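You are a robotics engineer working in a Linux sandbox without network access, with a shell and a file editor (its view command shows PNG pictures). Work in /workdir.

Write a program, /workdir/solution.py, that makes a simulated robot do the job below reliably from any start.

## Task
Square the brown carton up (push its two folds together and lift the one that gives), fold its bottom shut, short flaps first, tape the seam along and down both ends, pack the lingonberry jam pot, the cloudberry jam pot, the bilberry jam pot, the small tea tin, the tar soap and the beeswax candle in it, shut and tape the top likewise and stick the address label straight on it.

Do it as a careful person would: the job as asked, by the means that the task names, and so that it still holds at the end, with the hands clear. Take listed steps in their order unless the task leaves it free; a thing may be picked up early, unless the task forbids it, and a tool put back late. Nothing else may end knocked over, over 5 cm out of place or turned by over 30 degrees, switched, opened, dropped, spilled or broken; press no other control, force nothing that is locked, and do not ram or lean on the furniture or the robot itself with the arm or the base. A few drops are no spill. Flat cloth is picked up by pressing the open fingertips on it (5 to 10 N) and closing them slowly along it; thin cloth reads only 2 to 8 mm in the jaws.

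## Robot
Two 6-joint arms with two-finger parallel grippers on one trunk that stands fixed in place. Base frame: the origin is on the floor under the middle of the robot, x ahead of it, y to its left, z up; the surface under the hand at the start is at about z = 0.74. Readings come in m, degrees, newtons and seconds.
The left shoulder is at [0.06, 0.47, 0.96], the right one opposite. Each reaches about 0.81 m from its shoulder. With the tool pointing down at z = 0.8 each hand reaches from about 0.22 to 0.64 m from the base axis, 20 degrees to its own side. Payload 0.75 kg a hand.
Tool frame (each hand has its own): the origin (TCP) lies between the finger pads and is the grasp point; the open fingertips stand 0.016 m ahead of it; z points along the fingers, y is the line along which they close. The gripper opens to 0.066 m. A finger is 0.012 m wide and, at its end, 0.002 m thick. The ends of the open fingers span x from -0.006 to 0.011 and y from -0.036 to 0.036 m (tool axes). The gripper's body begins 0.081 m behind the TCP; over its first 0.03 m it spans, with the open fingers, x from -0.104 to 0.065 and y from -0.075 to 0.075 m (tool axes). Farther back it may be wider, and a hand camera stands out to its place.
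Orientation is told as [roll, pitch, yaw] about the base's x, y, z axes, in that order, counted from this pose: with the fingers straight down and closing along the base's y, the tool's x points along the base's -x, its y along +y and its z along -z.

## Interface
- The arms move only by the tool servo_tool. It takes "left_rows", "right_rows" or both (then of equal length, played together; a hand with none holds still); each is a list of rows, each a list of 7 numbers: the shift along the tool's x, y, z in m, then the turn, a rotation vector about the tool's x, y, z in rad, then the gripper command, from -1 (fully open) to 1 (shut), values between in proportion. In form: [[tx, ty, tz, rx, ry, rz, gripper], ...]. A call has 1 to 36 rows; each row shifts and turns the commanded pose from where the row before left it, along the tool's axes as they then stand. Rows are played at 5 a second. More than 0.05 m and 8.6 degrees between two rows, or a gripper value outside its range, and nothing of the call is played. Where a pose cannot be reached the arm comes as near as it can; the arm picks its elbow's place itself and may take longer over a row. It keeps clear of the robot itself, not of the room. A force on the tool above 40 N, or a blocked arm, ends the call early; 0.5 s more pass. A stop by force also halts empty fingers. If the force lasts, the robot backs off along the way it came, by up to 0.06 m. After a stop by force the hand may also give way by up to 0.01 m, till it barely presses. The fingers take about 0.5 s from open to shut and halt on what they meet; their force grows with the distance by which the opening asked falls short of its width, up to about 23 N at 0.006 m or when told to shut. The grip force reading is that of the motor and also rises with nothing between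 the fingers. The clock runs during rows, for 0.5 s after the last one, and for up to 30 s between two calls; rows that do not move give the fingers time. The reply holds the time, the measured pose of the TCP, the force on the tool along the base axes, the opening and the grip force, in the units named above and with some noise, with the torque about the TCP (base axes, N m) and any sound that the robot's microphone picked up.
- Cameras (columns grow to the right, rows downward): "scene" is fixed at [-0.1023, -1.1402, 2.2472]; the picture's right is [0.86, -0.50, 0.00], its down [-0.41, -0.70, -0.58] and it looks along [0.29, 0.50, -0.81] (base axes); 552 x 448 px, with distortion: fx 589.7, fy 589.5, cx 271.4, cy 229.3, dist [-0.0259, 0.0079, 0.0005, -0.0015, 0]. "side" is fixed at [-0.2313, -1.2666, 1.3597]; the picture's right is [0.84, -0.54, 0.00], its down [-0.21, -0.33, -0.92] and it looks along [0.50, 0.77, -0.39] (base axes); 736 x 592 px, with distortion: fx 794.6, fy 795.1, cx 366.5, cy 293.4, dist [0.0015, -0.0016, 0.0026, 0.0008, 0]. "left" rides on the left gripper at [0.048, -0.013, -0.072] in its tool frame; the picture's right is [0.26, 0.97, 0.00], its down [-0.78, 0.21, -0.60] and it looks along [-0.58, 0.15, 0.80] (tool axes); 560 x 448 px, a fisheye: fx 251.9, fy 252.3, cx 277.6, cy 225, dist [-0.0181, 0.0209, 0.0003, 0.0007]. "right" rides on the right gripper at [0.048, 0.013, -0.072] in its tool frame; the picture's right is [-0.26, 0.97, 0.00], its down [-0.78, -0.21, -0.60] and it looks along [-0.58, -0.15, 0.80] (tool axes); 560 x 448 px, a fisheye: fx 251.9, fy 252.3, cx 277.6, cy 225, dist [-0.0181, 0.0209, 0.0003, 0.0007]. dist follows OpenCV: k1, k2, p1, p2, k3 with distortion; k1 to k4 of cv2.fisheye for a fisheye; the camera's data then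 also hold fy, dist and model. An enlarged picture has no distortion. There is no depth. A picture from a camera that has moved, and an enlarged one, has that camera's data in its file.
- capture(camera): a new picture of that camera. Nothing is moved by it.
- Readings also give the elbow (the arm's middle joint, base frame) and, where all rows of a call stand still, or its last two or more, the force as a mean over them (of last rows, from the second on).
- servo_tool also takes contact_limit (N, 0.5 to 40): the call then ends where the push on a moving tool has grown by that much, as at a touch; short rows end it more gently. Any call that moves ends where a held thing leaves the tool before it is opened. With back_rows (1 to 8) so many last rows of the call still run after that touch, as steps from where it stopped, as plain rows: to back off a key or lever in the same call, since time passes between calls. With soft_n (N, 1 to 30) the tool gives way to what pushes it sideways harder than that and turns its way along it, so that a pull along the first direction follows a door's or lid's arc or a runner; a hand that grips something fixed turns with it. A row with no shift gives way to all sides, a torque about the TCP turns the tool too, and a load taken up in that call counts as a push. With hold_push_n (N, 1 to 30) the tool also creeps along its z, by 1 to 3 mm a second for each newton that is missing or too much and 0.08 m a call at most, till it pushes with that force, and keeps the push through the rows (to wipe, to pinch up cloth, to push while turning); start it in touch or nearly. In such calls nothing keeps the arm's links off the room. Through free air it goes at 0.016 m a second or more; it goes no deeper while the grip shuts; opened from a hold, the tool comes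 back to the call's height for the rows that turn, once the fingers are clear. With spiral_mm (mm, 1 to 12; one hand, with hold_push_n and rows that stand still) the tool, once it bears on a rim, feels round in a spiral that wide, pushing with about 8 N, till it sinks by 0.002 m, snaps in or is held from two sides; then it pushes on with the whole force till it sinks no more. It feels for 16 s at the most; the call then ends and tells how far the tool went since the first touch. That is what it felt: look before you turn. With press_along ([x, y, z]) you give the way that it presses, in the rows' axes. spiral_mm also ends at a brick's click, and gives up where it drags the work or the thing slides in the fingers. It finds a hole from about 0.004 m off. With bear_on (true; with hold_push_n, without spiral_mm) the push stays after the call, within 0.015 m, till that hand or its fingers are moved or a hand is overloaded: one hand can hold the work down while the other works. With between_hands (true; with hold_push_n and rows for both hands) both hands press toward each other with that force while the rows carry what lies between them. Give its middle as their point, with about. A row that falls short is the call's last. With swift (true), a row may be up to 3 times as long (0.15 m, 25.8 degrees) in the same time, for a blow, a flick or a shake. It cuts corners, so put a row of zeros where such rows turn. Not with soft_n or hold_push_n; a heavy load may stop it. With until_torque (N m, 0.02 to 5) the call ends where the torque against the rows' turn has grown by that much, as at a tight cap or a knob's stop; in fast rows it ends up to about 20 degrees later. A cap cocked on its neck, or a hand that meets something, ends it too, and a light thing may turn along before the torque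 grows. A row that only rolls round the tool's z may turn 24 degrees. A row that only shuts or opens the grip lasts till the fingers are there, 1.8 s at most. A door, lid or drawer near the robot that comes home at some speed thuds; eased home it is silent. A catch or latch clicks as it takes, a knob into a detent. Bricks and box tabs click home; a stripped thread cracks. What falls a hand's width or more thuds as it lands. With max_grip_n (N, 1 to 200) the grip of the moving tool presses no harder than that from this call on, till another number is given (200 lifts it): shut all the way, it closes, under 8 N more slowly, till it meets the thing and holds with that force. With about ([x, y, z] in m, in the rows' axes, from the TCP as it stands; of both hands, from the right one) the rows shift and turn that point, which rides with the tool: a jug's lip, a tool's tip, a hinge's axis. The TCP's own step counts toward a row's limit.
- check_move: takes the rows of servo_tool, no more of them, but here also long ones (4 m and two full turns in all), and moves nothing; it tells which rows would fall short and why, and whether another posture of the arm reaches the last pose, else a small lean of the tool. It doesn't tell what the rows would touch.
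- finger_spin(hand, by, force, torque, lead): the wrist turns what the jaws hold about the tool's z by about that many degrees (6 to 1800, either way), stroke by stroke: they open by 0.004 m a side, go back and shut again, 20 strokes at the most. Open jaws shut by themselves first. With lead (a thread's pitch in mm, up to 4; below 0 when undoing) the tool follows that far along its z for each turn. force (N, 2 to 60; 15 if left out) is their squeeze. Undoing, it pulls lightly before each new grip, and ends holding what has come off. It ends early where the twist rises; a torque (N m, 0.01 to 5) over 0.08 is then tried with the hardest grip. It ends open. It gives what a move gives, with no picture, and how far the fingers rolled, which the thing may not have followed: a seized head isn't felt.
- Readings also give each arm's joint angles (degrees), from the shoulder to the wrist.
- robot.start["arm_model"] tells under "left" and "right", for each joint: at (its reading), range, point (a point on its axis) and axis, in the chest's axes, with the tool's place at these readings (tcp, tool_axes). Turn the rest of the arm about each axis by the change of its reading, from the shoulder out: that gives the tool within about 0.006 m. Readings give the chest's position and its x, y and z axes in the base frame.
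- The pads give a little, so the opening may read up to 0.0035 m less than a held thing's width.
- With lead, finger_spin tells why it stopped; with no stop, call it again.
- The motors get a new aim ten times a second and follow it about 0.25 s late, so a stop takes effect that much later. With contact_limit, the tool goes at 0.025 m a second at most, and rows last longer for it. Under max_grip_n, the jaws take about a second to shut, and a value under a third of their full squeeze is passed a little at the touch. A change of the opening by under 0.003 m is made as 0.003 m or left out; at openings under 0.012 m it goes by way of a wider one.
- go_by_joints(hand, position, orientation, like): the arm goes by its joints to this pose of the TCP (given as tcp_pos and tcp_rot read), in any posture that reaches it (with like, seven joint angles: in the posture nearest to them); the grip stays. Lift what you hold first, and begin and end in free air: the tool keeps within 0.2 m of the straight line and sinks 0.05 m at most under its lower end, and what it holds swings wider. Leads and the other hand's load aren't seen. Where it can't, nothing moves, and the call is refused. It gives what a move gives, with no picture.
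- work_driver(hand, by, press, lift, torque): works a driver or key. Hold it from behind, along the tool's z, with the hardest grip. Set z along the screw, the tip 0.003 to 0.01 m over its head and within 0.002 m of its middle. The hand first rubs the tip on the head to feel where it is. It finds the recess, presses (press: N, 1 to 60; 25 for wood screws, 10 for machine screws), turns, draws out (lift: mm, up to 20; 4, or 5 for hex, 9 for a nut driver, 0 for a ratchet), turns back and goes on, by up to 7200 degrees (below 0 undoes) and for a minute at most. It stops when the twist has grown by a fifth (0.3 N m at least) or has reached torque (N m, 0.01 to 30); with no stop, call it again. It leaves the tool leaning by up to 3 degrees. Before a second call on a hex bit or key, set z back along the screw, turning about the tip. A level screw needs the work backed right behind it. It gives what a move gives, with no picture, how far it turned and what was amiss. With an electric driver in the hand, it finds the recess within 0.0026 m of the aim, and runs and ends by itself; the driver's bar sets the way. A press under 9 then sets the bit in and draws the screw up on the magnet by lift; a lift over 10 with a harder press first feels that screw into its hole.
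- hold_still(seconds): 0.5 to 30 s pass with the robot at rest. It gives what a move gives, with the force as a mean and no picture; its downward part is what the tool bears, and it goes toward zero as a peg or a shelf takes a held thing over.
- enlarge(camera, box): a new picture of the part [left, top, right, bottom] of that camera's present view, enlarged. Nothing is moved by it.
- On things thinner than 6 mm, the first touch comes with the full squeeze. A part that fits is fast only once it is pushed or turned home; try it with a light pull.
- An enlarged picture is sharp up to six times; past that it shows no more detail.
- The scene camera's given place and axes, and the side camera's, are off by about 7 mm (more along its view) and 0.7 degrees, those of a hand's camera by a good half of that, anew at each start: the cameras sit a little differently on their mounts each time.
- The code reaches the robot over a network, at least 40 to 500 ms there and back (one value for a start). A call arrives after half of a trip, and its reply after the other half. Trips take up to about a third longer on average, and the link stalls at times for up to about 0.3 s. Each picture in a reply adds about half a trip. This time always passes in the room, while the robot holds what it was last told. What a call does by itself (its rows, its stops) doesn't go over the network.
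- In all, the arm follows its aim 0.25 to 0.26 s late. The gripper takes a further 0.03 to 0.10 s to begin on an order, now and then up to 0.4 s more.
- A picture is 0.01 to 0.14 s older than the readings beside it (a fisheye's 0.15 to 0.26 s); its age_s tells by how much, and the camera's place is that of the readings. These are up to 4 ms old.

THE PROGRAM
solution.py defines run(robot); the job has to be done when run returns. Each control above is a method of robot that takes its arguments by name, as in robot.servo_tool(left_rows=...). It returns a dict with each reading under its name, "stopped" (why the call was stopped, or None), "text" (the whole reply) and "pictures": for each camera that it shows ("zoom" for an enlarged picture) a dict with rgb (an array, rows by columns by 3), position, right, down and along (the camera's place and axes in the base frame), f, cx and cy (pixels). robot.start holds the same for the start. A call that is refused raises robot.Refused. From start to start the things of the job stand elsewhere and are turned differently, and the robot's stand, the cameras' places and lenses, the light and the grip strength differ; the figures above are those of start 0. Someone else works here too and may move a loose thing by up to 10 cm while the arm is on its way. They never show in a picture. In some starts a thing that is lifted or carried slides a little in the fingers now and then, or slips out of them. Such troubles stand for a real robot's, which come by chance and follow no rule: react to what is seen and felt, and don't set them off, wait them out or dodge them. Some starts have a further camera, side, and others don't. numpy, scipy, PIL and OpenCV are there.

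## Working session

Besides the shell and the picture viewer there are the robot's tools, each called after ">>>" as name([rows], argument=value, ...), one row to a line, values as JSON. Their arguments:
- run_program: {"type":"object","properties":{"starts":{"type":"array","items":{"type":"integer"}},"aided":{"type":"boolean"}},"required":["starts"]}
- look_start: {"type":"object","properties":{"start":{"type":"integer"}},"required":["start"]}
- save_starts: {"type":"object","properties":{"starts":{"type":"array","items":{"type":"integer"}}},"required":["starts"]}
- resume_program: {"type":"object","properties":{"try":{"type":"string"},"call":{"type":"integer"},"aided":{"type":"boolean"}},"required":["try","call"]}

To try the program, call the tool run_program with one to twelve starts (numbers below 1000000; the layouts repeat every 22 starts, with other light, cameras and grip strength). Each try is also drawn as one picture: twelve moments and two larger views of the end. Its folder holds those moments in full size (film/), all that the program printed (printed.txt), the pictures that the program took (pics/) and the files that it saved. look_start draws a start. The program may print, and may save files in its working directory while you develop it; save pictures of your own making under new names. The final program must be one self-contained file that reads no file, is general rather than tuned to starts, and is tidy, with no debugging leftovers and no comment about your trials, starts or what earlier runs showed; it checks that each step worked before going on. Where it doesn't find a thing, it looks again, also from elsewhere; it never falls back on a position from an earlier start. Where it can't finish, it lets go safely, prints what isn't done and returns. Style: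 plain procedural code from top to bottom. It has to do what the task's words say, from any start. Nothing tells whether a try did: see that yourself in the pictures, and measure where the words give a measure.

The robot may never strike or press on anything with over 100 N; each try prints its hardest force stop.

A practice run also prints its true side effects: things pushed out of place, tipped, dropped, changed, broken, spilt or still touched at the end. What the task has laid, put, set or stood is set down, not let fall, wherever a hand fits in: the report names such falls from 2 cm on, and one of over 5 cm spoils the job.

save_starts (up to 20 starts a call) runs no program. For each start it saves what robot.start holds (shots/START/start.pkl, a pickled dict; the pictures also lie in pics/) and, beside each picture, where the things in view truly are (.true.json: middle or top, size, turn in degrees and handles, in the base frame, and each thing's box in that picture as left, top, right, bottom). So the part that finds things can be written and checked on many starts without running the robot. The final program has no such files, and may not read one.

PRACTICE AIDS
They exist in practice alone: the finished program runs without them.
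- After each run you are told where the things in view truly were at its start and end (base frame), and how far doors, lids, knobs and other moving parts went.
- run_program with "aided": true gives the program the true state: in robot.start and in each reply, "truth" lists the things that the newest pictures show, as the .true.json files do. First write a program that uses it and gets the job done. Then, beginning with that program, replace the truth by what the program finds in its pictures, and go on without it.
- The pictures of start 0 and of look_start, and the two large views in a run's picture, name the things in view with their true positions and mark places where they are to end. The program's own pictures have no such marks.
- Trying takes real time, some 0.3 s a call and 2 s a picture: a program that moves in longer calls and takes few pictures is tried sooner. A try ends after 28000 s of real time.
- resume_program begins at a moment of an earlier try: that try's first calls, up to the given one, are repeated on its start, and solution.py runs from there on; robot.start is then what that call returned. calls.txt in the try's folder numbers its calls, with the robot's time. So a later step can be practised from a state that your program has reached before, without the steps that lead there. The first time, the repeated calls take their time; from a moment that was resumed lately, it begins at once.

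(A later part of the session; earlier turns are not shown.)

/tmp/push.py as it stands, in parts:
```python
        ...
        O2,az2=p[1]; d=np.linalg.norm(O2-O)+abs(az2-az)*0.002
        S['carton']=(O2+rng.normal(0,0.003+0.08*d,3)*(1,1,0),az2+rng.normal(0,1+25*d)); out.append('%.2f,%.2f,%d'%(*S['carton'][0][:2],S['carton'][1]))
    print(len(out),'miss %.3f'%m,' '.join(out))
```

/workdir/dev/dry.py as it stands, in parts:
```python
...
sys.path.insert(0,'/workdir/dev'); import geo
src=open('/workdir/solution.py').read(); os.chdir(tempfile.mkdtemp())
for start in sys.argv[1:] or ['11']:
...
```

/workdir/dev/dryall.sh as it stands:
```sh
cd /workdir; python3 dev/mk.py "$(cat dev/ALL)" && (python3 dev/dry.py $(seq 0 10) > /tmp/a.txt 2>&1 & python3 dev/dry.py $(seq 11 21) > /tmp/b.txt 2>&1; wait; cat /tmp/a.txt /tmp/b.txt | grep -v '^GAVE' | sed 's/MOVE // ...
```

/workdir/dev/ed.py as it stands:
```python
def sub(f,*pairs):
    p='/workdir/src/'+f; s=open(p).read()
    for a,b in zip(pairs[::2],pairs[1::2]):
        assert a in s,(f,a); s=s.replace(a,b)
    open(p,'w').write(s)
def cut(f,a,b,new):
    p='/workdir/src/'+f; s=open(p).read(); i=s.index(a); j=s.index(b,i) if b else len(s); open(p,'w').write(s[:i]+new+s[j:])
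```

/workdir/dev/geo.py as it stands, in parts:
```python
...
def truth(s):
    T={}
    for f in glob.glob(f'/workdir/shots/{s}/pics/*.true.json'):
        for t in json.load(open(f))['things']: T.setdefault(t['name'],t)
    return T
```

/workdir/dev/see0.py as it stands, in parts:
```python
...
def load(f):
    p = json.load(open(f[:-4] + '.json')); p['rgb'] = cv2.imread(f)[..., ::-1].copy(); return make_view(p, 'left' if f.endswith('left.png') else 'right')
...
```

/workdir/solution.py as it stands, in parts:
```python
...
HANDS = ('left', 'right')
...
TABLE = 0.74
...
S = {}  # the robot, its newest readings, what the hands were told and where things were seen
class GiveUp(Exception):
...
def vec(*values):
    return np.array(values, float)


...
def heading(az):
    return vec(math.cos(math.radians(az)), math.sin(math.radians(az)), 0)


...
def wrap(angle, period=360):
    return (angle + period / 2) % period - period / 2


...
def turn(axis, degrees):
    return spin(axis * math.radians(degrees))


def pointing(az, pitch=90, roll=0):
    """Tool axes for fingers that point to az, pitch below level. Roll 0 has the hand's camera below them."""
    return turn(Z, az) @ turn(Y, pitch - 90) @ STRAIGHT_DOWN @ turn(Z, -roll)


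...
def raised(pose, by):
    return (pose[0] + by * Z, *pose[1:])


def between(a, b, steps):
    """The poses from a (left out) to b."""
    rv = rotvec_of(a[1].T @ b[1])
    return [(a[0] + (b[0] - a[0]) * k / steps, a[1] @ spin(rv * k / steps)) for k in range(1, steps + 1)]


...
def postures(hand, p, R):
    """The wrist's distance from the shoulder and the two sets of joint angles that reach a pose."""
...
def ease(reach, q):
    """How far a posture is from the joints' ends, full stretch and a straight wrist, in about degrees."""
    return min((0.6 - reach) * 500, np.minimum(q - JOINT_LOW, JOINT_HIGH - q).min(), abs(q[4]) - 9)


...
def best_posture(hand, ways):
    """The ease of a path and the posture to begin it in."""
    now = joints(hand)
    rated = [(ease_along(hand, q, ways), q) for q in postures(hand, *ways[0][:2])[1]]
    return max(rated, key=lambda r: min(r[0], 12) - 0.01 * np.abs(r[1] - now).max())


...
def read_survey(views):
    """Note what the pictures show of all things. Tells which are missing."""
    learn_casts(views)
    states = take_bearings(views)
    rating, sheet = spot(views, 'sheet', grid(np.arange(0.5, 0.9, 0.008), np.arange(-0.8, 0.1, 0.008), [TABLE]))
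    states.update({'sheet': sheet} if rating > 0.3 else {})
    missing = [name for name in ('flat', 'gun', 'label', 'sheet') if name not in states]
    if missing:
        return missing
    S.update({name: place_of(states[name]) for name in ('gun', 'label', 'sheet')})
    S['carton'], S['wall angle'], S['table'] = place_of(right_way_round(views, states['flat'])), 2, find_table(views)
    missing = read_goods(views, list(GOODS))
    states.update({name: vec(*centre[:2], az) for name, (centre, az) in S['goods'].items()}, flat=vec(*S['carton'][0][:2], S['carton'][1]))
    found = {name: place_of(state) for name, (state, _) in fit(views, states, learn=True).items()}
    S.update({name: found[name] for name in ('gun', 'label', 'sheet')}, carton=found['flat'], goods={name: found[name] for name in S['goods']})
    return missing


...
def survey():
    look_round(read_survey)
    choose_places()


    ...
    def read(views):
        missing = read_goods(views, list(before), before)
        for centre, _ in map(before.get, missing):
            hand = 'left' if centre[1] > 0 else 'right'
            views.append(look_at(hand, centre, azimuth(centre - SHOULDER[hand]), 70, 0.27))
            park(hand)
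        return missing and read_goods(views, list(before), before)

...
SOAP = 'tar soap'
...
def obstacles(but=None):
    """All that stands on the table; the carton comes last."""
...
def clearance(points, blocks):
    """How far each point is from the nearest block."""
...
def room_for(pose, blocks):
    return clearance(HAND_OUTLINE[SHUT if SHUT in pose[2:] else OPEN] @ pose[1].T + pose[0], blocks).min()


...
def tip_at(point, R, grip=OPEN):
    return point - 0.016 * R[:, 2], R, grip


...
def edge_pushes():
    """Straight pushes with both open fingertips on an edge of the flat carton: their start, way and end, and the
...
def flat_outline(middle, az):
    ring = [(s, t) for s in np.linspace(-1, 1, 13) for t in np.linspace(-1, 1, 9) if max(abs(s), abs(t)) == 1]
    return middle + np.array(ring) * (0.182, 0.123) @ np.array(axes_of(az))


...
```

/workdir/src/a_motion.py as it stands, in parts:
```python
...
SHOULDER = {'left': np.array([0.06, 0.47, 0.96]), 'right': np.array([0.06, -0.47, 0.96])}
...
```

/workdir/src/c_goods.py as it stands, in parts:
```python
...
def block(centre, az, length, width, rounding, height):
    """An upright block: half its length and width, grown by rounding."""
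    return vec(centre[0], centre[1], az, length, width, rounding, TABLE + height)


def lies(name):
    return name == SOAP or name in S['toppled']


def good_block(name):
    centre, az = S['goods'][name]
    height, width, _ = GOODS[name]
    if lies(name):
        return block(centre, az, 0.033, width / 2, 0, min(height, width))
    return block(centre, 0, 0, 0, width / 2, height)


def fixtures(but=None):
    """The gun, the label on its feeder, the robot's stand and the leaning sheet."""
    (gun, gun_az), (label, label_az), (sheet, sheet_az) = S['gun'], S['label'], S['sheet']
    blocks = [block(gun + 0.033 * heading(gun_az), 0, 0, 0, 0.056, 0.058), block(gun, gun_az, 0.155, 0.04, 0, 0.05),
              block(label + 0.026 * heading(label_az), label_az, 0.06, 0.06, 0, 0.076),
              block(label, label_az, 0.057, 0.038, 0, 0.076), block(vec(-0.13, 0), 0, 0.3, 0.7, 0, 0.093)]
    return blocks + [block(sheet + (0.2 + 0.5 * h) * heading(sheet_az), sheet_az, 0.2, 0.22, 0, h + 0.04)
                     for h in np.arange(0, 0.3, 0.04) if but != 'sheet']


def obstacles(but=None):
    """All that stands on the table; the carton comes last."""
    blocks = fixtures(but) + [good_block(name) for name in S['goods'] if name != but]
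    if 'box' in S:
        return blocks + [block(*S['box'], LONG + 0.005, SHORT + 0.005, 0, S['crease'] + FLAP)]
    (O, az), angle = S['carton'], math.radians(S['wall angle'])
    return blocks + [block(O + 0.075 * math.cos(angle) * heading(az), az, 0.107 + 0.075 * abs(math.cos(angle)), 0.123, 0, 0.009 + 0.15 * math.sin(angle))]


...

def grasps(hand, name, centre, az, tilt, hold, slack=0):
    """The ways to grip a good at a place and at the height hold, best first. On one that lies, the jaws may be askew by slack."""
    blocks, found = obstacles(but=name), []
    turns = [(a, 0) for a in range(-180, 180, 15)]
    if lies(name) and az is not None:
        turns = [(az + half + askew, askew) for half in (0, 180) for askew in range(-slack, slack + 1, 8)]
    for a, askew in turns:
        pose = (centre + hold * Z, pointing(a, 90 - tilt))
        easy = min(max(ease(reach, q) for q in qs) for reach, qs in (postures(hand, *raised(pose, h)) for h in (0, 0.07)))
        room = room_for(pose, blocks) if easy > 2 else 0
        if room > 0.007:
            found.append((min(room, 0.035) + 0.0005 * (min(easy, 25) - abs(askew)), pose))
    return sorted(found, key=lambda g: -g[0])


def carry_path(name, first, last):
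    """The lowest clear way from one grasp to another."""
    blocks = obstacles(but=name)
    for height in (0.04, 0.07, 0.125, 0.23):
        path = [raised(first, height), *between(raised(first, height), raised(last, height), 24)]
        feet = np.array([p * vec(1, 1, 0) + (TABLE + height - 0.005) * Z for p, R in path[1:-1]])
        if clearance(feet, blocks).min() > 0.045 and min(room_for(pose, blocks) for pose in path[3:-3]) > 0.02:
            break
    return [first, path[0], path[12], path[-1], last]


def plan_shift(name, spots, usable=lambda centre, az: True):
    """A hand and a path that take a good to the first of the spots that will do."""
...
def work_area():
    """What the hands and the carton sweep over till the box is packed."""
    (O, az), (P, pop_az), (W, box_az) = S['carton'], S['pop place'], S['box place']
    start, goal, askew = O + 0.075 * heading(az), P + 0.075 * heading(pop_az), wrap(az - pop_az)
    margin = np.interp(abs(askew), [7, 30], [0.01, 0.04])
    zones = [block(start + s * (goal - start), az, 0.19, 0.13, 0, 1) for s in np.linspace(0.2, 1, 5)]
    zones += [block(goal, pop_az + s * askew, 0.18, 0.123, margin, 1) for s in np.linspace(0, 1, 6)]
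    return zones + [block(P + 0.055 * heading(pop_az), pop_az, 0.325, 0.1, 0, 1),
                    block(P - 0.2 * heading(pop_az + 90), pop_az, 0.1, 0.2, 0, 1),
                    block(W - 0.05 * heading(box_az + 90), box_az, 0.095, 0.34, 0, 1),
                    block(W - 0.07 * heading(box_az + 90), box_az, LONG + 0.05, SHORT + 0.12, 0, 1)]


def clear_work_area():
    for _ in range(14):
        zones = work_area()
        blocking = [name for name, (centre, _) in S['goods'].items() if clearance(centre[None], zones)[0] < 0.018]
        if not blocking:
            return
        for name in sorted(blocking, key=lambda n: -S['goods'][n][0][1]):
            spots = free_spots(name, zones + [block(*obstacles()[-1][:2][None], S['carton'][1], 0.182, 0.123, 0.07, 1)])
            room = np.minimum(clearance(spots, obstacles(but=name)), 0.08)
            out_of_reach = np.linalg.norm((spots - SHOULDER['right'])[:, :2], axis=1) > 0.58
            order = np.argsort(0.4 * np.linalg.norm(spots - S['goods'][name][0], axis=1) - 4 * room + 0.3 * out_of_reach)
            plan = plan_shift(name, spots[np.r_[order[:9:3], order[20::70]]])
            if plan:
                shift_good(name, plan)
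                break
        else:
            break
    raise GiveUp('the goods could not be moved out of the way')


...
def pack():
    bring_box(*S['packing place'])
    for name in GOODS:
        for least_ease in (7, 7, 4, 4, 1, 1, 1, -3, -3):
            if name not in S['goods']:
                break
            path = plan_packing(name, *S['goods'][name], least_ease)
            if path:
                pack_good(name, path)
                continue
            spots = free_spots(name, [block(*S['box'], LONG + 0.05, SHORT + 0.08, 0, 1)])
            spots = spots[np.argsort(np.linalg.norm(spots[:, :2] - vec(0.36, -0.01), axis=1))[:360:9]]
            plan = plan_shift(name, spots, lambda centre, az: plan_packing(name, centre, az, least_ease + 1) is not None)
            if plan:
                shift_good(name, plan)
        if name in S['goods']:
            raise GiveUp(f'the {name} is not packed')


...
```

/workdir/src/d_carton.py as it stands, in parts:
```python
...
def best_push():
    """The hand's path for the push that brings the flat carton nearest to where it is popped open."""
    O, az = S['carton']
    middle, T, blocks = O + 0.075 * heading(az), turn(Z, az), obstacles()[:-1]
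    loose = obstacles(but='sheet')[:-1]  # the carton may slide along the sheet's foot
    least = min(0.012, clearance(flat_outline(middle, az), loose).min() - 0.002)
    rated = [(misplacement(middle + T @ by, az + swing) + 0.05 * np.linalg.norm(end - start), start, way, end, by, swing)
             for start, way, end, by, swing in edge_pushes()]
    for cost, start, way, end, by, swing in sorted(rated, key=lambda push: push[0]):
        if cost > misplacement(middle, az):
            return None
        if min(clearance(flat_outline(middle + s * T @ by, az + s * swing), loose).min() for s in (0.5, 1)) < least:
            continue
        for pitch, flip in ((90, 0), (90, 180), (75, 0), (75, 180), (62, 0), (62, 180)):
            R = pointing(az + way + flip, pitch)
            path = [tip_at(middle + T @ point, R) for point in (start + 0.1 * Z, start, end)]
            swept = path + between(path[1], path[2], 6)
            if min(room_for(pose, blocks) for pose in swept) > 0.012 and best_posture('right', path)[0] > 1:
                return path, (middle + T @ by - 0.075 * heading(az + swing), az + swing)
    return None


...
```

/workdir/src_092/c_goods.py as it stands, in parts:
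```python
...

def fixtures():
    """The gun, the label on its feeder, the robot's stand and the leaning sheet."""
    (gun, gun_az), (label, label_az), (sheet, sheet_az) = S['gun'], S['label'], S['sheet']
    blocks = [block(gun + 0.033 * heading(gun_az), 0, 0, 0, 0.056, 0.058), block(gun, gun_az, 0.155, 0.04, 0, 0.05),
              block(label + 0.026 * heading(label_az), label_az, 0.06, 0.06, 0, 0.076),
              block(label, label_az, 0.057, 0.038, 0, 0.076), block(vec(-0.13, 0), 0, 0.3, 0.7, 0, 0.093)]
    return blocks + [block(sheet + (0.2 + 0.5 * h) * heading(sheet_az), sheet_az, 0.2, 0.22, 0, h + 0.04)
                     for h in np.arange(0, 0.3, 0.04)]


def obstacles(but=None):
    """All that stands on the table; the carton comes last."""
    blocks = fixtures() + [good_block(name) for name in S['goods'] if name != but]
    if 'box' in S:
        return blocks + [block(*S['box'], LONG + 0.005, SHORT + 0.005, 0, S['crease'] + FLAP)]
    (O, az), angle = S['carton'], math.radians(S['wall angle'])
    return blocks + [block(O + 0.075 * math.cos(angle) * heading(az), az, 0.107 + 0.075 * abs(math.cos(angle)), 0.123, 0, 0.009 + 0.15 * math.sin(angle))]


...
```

```bash
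cd /workdir; cat > /tmp/push2.py <<'E'
import sys,pickle,numpy as np,os,time
os.chdir('/tmp')
G={}; exec(open('/workdir/solution.py').read(),G); S=G['S']; G['log']=lambda *a:None
st=pickle.load(open('/workdir/shots/2/start.pkl','rb'))
class R: start=st
G['begin'](R)
S.update(pickle.load(open('/workdir/dev/scene_2.pk','rb'))); S['goods']={}; S['wall angle']=2; S['toppled']=set()
G['choose_places']()
exec('''
import collections
O,az=S['carton']
for O,az in ((O,az),(vec(.39,-.18,TABLE),-29),(vec(.34,-.23,TABLE),-37)):
    middle, T, blocks = O + 0.075 * heading(az), turn(Z, az), obstacles()[:-1]; loose = obstacles(but='sheet')[:-1]
    least = min(0.012, clearance(flat_outline(middle, az), loose).min() - 0.002); why=collections.defaultdict(lambda:[0,0,0,0,0])
    print(O,az,least)
    for start, way, end, by, swing in list(edge_pushes())[::3]:
        w=why[int(round((way-180)/90)%4*90),round(float(start@heading(round((way-180)/90)*90+90)),2)]
        if min(clearance(flat_outline(middle + s * T @ by, az + s * swing), loose).min() for s in (0.5, 1)) < least: w[0]+=1; continue
        k=1
        for pitch, flip in ((90, 0), (90, 180), (75, 0), (75, 180), (62, 0), (62, 180)):
            R = pointing(az + way + flip, pitch)
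            path = [tip_at(middle + T @ point, R) for point in (start + 0.1 * Z, start, end)]
            swept = path + between(path[1], path[2], 6)
            if min(room_for(pose, blocks) for pose in swept) > 0.012:
                k=2
                if best_posture('right', path)[0] > 1: k=3; w[4]=max(w[4],round(np.linalg.norm(end-start),2)); break
        w[k]+=1
    for s in (0,90,180,270): print(s,[ (k[1],*map(float,v)) for k,v in sorted(why.items()) if k[0]==s and abs(k[1]) in(0.,.12,.06)])
''',G)
E
python3 /tmp/push2.py | sed 's/\.0,/,/g'
```

```text
[ 0.341 -0.326  0.74 ] -4.658827131447589 0.012
0 [(-0.06, 30, 6, 0, 0, 0.0), (-0, 45, 9, 0, 0, 0.0), (0.06, 29, 7, 0, 0, 0.0)]
90 [(-0.12, 31, 0, 0, 4, 0.04), (-0.06, 48, 0, 0, 6, 0.05), (-0, 45, 0, 0, 9, 0.08), (0.06, 41, 0, 0, 13, 0.09), (0.12, 22, 0, 0, 13, 0.12)]
180 [(-0.06, 0, 0, 0, 36, 0.29), (-0, 0, 0, 0, 54, 0.28), (0.06, 0, 2, 0, 34, 0.28)]
270 [(-0.12, 12, 0, 0, 23, 0.19), (-0.06, 28, 0, 0, 26, 0.15), (-0, 30, 0, 0, 24, 0.15), (0.06, 33, 0, 0, 21, 0.12), (0.12, 22, 3, 0, 10, 0.1)]
[ 0.39 -0.18  0.74] -29 0.009522971798045525
0 [(-0.06, 34, 2, 0, 0, 0.0), (-0, 52, 2, 0, 0, 0.0), (0.06, 34, 2, 0, 0, 0.0)]
90 [(-0.12, 7, 28, 0, 0, 0.0), (-0.06, 33, 21, 0, 0, 0.0), (-0, 30, 24, 0, 0, 0.0), (0.06, 23, 31, 0, 0, 0.0), (0.12, 0, 35, 0, 0, 0.0)]
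180 [(-0.06, 34, 2, 0, 0, 0.0), (-0, 40, 0, 0, 14, 0.26), (0.06, 15, 0, 0, 21, 0.28)]
270 [(-0.12, 33, 0, 0, 2, 0.02), (-0.06, 54, 0, 0, 0, 0.0), (-0, 54, 0, 0, 0, 0.0), (0.06, 54, 0, 0, 0, 0.0), (0.12, 35, 0, 0, 0, 0.0)]
[ 0.34 -0.23  0.74] -37 0.008522752577237726
0 [(-0.06, 36, 0, 0, 0, 0.0), (-0, 54, 0, 0, 0, 0.0), (0.06, 36, 0, 0, 0, 0.0)]
90 [(-0.12, 35, 0, 0, 0, 0.0), (-0.06, 54, 0, 0, 0, 0.0), (-0, 54, 0, 0, 0, 0.0), (0.06, 54, 0, 0, 0, 0.0), (0.12, 35, 0, 0, 0, 0.0)]
180 [(-0.06, 28, 0, 0, 8, 0.08), (-0, 39, 0, 0, 15, 0.14), (0.06, 1, 35, 0, 0, 0.0)]
270 [(-0.12, 25, 10, 0, 0, 0.0), (-0.06, 39, 0, 0, 15, 0.09), (-0, 39, 0, 0, 15, 0.09), (0.06, 38, 0, 0, 16, 0.1), (0.12, 20, 0, 0, 15, 0.13)]
```

```bash
cd /workdir; python3 - <<'E'
import cv2
a=cv2.imread('shots/2/pics/000_side.png'); cv2.imwrite('v/m.png',cv2.resize(a[200:560,150:700],None,fx=1.8,fy=1.8,interpolation=cv2.INTER_CUBIC))
E
```

```text
(no output)
```

View /workdir/v/m.png

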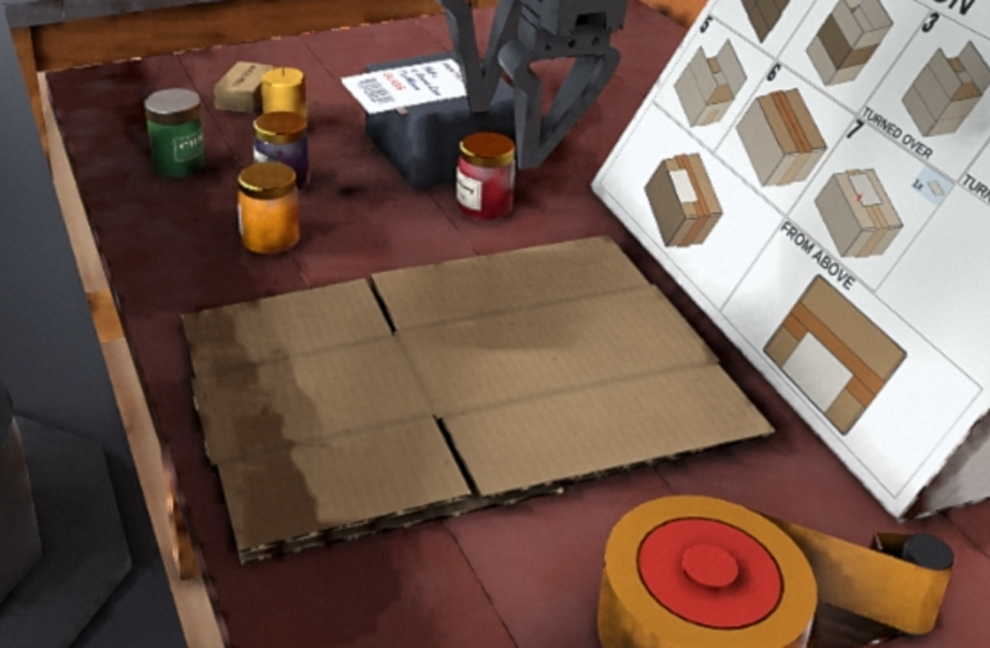

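```bash
cd /workdir; python3 - <<'E'
exec(open('/workdir/dev/ed.py').read())
sub('c_goods.py',"def fixtures(but=None):","def fixtures():","for h in np.arange(0, 0.3, 0.04) if but != 'sheet']","for h in np.arange(0, 0.3, 0.04)]","blocks = fixtures(but) + [good","blocks = fixtures() + [good")
sub('d_carton.py',"obstacles(but='sheet')[:-1]  # the carton may slide along the sheet's foot","blocks[:4] + [good_block(name) for name in S['goods']]  # the carton may slide along the sheet and the stand")
s=open('/tmp/push.py').read()
s=s.replace("; out.append(","""
        O,az=S['carton']; xs=G['flat_outline'](O+0.075*h(az),az)[:,0]; S['carton']=(O+np.array([max(0,0.17-xs.min())-max(0,xs.max()-0.62),0,0]),az); out.append(""")
open('/tmp/push.py','w').write(s)
E
python3 dev/mk.py "$(cat dev/ALL)"; time python3 /tmp/push.py 2
```

```text
4 miss 0.013 0.34,-0.21,-34 0.33,-0.25,-49 0.33,-0.17,-61 0.30,-0.19,-86
4 miss 0.023 0.34,-0.21,-29 0.33,-0.28,-62 0.32,-0.28,-83 0.32,-0.18,-91
5 miss 0.016 0.34,-0.19,-33 0.33,-0.28,-55 0.32,-0.28,-74 0.32,-0.18,-74 0.32,-0.17,-88
4 miss 0.015 0.34,-0.19,-33 0.33,-0.27,-66 0.32,-0.19,-74 0.31,-0.19,-84
4 miss 0.011 0.34,-0.24,-31 0.33,-0.17,-54 0.31,-0.17,-77 0.31,-0.18,-89
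4 miss 0.003 0.34,-0.19,-27 0.33,-0.26,-55 0.32,-0.27,-74 0.31,-0.18,-87
4 miss 0.007 0.35,-0.19,-41 0.33,-0.24,-57 0.31,-0.25,-79 0.31,-0.18,-88
4 miss 0.009 0.34,-0.19,-28 0.32,-0.27,-72 0.31,-0.18,-78 0.30,-0.19,-87
real	0m23.326s
user	0m22.645s
sys	0m0.121s
```

```bash
cd /workdir; cat > /tmp/g18.py <<'E'
import sys,pickle,numpy as np,os,time
os.chdir('/tmp')
G={}; exec(open('/workdir/solution.py').read(),G); S=G['S']; G['log']=lambda *a:None
st=pickle.load(open('/workdir/shots/18/start.pkl','rb'))
class R: start=st
G['begin'](R)
S.update(pickle.load(open('/workdir/dev/scene_18.pk','rb'))); S['wall angle']=2; S['toppled']=set()
G['choose_places']()
exec('''
print(S['goods'],S['label'])
S['goods']={k:v for k,v in S['goods'].items() if k[:3] in('tar','clo')}
for name in list(S['goods']):
  c,az=S['goods'][name]; blocks=obstacles(but=name); print(name)
  for hand in HANDS:
    for tilt in (0,15,30,45,60):
        hold=(0.023 if name==SOAP else 0.051)-tilt/9000; out=[]
        for a in ([az+h+k for h in (0,180) for k in range(-24,25,8)] if name==SOAP else range(-180,180,15)):
            pose=(c+hold*Z,pointing(a,90-tilt))
            easy=min(max(ease(reach, q) for q in qs) for reach, qs in (postures(hand, *raised(pose, h)) for h in (0, 0.07)))
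            if easy>-8: out.append('%d:e%d r%d'%(wrap(a),easy,1000*room_for(pose,blocks)))
        if out: print(' ',hand,tilt,out)
''',G)
E
python3 /tmp/g18.py | sed "s/'//g"; python3 - <<'E'
import sys; sys.path.insert(0,'/workdir/dev'); import geo
T=geo.truth('18'); print([(k,T[k]['centre'],T[k]['yaw']) for k in T if k[:3] in('tar','clo','add','lab')])
E
```

```text
{tar soap: (array([0.544, 0.108, 0.74 ]), 64.62125462284509), lingonberry jam pot: (array([0.417, 0.288, 0.74 ]), 0.0), cloudberry jam pot: (array([0.559, 0.019, 0.74 ]), 0.0), bilberry jam pot: (array([0.453, 0.164, 0.74 ]), 0.0), small tea tin: (array([0.45 , 0.036, 0.74 ]), 0.0), beeswax candle: (array([0.33, 0.11, 0.74]), 0.0)} (array([0.652, 0.131, 0.74 ]), 0.04284416596630137)
tar soap
  left 0 [40:e-6 r7, 48:e-6 r7, 56:e-6 r-1, 64:e-6 r-6, 72:e-6 r-6, 80:e-6 r-5, 88:e-6 r-5, -139:e-6 r7, -131:e-6 r4, -123:e-6 r-4, -115:e-6 r-7, -107:e-6 r-7, -99:e-6 r-6, -91:e-6 r-5]
  left 15 [40:e0 r-3, 48:e-5 r-3, -123:e-6 r-13, -115:e-1 r-16, -107:e1 r-16, -99:e4 r-16, -91:e6 r-12]
  left 30 [40:e-1 r-8, -115:e-2 r-26, -107:e3 r-23, -99:e7 r-18, -91:e10 r-12]
  left 45 [40:e-5 r-7, -115:e-6 r-29, -107:e0 r-24, -99:e5 r-18, -91:e9 r-9]
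  left 60 [-107:e-4 r-25, -99:e1 r-17, -91:e5 r-12]
cloudberry jam pot
  left 30 [-75:e1 r10, -60:e6 r6, -45:e7 r15, -30:e7 r15, -15:e3 r15, 0:e-5 r15]
  left 45 [-90:e0 r-1, -75:e7 r-1, -60:e12 r4, -45:e4 r14, -30:e9 r14, -15:e9 r12, 0:e3 r12]
  left 60 [-90:e0 r-16, -75:e7 r-14, -60:e11 r-4, -45:e-2 r2, -30:e5 r12, -15:e9 r10, 0:e3 r7]
  right 30 [30:e-4 r13, 45:e-2 r15, 60:e-5 r15]
  right 45 [15:e2 r14, 30:e7 r12, 45:e8 r14, 60:e6 r19, 75:e1 r24]
  right 60 [0:e-6 r7, 15:e3 r6, 30:e7 r6, 45:e-7 r6, 60:e7 r6, 75:e3 r6, 90:e-7 r6]
[('cloudberry jam pot', [0.563, 0.017, 0.771], -25.0), ('tar soap', [0.547, 0.107, 0.753], 64.0), ('address label', [0.655, 0.13, 0.815], -90.0), ('label feeder', [0.681, 0.13, 0.777], -90.0)]
```

```bash
cd /workdir; python3 - <<'E'
exec(open('/workdir/dev/ed.py').read())
cut('c_goods.py',"def grasps(","def carry_path",'''def grasps(hand, name, centre, az, tilt, hold, slack=0):
    """The ways to grip a good at a place and at the height hold, best first.

    On one that lies, the jaws may be askew by slack, and then lean sideways a little."""
    blocks, found = obstacles(but=name), []
    turns = [(a, 0, 0) for a in range(-180, 180, 15)]
    if lies(name) and az is not None:
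        turns = [(az + half + askew, askew, lean) for half in (0, 180) for askew in range(-slack, slack + 1, 8)
                 for lean in ((0, -11, 11) if slack else (0,))]
    for a, askew, lean in turns:
        pose = (centre + (hold + 0.0003 * abs(lean)) * Z, pointing(a, 90 - tilt) @ turn(X, lean))
        easy = min(max(ease(reach, q) for q in qs) for reach, qs in (postures(hand, *raised(pose, h)) for h in (0, 0.07)))
        room = room_for(pose, blocks) if easy > 2 else 0
        if room > 0.007:
            found.append((min(room, 0.035) + 0.0005 * (min(easy, 25) - abs(askew) - 3 * abs(lean)), pose))
    return sorted(found, key=lambda g: -g[0])


''')
E
python3 dev/mk.py "$(cat dev/ALL)"; (X=1 P=1 V=1 python3 dev/dry.py 18 | grep -E "PUSH|GAVE|label plan|NEAR|MOVE|LOW" | cut -c1-200) & (X=1 P=1 V=1 python3 dev/dry.py 13 | grep -E "table|carton \(|PUSH|GAVE|label plan|NEAR|MOVE|LOW|=== " | cut -c1-300 >/tmp/13.txt); wait; cat /tmp/13.txt
```

```text
MOVE bilbe [0.45 0.16] [0.48 0.2 ]
MOVE beesw [0.33 0.11] [ 0.35 -0.67]
MOVE tar s [0.54 0.11] [0.56 0.28]
MOVE small [0.45 0.04] [ 0.5  -0.66]
PUSH (array([ 0.43, -0.12]), -88)
PUSH (array([ 0.43, -0.15]), -87)
MOVE lingo [0.42 0.29] [ 0.36 -0.01]
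MOVE cloud [0.56 0.02] [ 0.36 -0.01]
MOVE bilbe [0.48 0.2 ] [ 0.36 -0.01]
MOVE tar s [0.56 0.28] [ 0.36 -0.01]
LOW EASE (travel) -4 left begin_left_flap:1653
LOW EASE -4 left crease_left_flap:1674
LOW EASE -4 left crease_left_flap:1675
label plan ('left', (30, -20, -90))
NEAR fix l pick_up 7
NEAR cloud l pop_open 19
NEAR gun r pop_open -1
NEAR fix r lift_tube 18
NEAR small r take_gun 20
NEAR small r put_gun_back 17
NEAR bilbe l both 9
NEAR bilbe l turn_over 6
table [ 0.25 -1.1 ] pop (array([ 0.395, -0.18 ,  0.74 ]), -87.0) box (array([ 0.36 , -0.115,  0.74 ]), -5.0) pack (array([ 0.37, -0.25,  0.74]), -2.0) 
carton (array([ 0.45 , -0.375,  0.74 ]), -90.0) gun (array([ 0.474, -0.786,  0.74 ]), 10.0) label (array([ 0.605, -0.12 ,  0.74 ]), 0.0) sheet (array([ 0.7 , -0.46,  0.74]), 0.0) 
GAVE UP pack the small tea tin is not packed
13 cpu 83 ====  survey 0 t0 06:07:50
====  clear_work_area 16 t40 06:07:50
MOVE cloud [0.39 0.06] [0.51 0.14]
MOVE beesw [0.32 0.06] [ 0.41 -0.92]
MOVE bilbe [0.5  0.04] [0.54 0.04]
MOVE lingo [ 0.5  -0.06] [ 0.3  -0.93]
MOVE tar s [ 0.39 -0.23] [ 0.29 -0.73]
MOVE small [ 0.55 -0.23] [ 0.63 -0.91]
====  square_up 87 t190 06:07:52
PUSH (array([ 0.4 , -0.17]), -78)
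PUSH (array([ 0.4 , -0.17]), -87)
====  stand_up 216 t394 06:07:52
====  shut_flaps 229 t426 06:07:52
====  tape_seam 268 t527 06:07:53
====  turn_over 341 t677 06:07:53
====  pack 364 t728 06:07:53
MOVE cloud [0.51 0.14] [ 0.36 -0.01]
MOVE bilbe [0.54 0.04] [ 0.36 -0.01]
GAVE UP the small tea tin is not packed
==== end 442 t893 06:09:13
NEAR gun r place_carton 8
NEAR bilbe l pop_open 21
NEAR fix r lift_tube 16
NEAR beesw r take_gun 20
NEAR beesw r put_gun_back 19
```

```bash
cd /workdir; python3 - <<'E'
exec(open('/workdir/dev/ed.py').read())
cut('c_goods.py',"            out_of_reach = np","            plan = plan_shift(name, spots[np.r_",'''            left, right = (np.linalg.norm((spots - SHOULDER[hand])[:, :2], axis=1) for hand in HANDS)
            far = 0.3 * (right > 0.58) + 2 * np.maximum(np.minimum(left, right) - 0.58, 0)
            order = np.argsort(0.4 * np.linalg.norm(spots - S['goods'][name][0], axis=1) - 4 * room + far)
''')
sub('c_goods.py',"""            spots = spots[np.argsort(np.linalg.norm(spots[:, :2] - vec(0.36, -0.01), axis=1))[:360:9]]
""","""            handy = sorted((vec(0.36, -0.01), vec(0.36, -0.75)), key=lambda place: abs(place[1] - S['goods'][name][0][1]))
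            spots = spots[np.concatenate([np.argsort(np.linalg.norm(spots[:, :2] - place, axis=1))[:360:15] for place in handy])]
""")
E
(bash dev/dryall.sh > /tmp/dry.txt 2>&1); cat /tmp/dry.txt | cut -c1-250
```

```text
0 cpu 6 M7 P2 | label plan ('right', (30, 0, 90)) |  641 t1345 06:09:43 | NEAR tar s r place_carton
1 cpu 4 M9 P2 | label plan ('right', (30, 0, -90)) |  666 t1387
2 cpu 7 M8 P4 | label plan ('right', (38, -20, -90)) |  705 t1438 06:09:54 | NEAR fix r place_carton 7 | NEAR fix r lift_tube 9 | E r turn_over -2 | E r both -2
3 cpu 11 M7 P2 | label plan ('right', (38, 0, -90)) |  639 t1346
4 cpu 5 M8 P2 | label plan ('left', (30, 0, 90)) |  646 t1338 06:10:09 | NEAR fix r lift_tube
5 cpu 12 M7 P3 | label plan ('right', (38, 0, 90)) |  667 t1385 06:10:22 | NEAR cloud r place_carton 11 | NEAR fix r lift_tube
6 cpu 5 M7 P3 | label plan ('left', (30, 0, 90)) |  667 t1360 06:10:27 | NEAR fix r place_carton
7 cpu 5 M7 P1 | label plan ('right', (38, 0, -90)) |  610 t1285
8 cpu 4 M7 P2 | label plan ('right', (38, 0, -90)) |  642 t1339
9 cpu 4 M6 P2 | label plan ('left', (30, 20, 90)) |  622 t1294
10 cpu 5 M7 P3 | label plan ('right', (30, 20, 90)) |  670 t1389
11 cpu 4 M8 P1 | label plan ('left', (30, 0, 90)) |  620 t1273 06:09:40 | NEAR small l turn_over
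12 cpu 5 M7 P2 | label plan ('left', (30, -20, -90)) |  638 t1325 06:09:45 | E l begin_left_flap -2 | E l crease_left_flap -2
13 cpu 4 M9 P2 | label plan ('right', (38, 20, 90)) |  664 t1386
14 cpu 4 M8 P1 | label plan ('left', (30, 0, 90)) |  620 t1289
15 cpu 5 M8 P2 | label plan ('right', (30, 0, 90)) |  654 t1363
16 cpu 4 M6 P2 | label plan ('left', (30, 35, 90)) |  623 t1303
17 cpu 4 M7 P2 | label plan ('left', (30, 35, 90)) |  635 t1321
18 cpu 4 M8 P2 | label plan ('left', (30, -20, -90)) |  653 t1352 06:10:10 | NEAR bilbe l both 9 | NEAR bilbe l turn_over 6 | E l begin_left_flap -4 | E l crease_left_flap -4
19 cpu 5 M6 P2 | label plan ('left', (30, 35, 90)) |  621 t1311 06:10:15 | NEAR fix r place_carton 8 | NEAR cloud r place_carton
20 cpu 4 M8 P2 | label plan ('right', (38, 0, 90)) |  654 t1349 06:10:19 | NEAR cloud r place_carton 11 | NEAR lingo l fold_over 10 | NEAR fix r lift_tube
21 cpu 4 M6 P2 | label plan ('right', (38, 0, 90)) |  627 t1326
```

```bash
cd /workdir; python3 - <<'E'
exec(open('/workdir/dev/ed.py').read())
sub('c_goods.py',"block(W - 0.05 * heading(box_az + 90), box_az, 0.095, 0.34, 0, 1)","block(W - 0.035 * heading(box_az + 90), box_az, 0.105, 0.355, 0, 1)")
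E
(bash dev/dryall.sh > /tmp/dry.txt 2>&1); grep -E "GAVE|both|turn_over|Trace" /tmp/dry.txt | cut -c1-250;  PEEK=roller,label python3 dev/mk.py "$(cat dev/ALL)"; cat dev/er.sh dev/tp.sh dev/lg.sh
```

```text
2 cpu 7 M8 P4 | label plan ('right', (38, -20, -90)) |  705 t1442 06:11:21 | NEAR fix r place_carton 7 | NEAR fix r lift_tube 9 | E r turn_over -2 | E r both -2
11 cpu 4 M8 P1 | label plan ('left', (30, 0, 90)) |  620 t1276 06:11:08 | NEAR small l turn_over
#!/bin/bash
# er.sh rundir [from] [to]: finder errors and events
sed -n "/${2:-====}/,/${3:-==== end}/p" /workdir/runs/$1/log.txt | grep -E '====|ERR|^   (box|tube|supports|toppled|stuck|label left)|!!|LOW E|GAVE|Error|^wall|^cut|label plan|LABEL' | grep -v -E "heard: (rip|snap)'" | sed -E "s/^   (box|tube) \[.*\] ([0-9.]+)$/s\2/; s/ +/ /g; s/\[ /[/g; s/ \]/]/g; s/([ [s-])0\./\1./g; s/ERR find_//; s/ERR //; s/ cpu [01]$//; s/ [0-9:]{8}$//; s/; the commanded.*//; s/ tilt 90//" | cut -c1-260 | tr '\n' '|' | sed 's/|====/\n==/g'; echo
#!/bin/bash
# tp.sh run : taping digest
/workdir/dev/sum.sh $1 'tape_seam' | grep -E '^==+ (tape|lab)' | sed -E 's/ROLLER true //g; s/\.([] ,])/\1/g; s/ top at \[([-0-9]+) [^]]*\] ([0-9])\|/\1:\2 /g; s/lean /L/g; s/tilt /T/g; s/yaw /Y/g; s/LABEL //g; s/ True//g; s/ read / r/g' | cut -c1-1100
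#!/bin/bash
# compact log of a run dir (default newest): lg.sh [dir] [from-pattern]
d=${1:-$(ls -d /workdir/runs/* | tail -1)}; [ -d "$d" ] || d=/workdir/runs/$1
sed -n "/${2:-====}/,\$p" $d/log.txt | sed -E 's/ +/ /g; s/\[ /[/g; s/ \]/]/g; s/([ [-])0\./\1./g; s/ j \[.*//; s/ b \[[^]]*\]//; s/; the commanded pose is now the measured one//' | cut -c1-220
```

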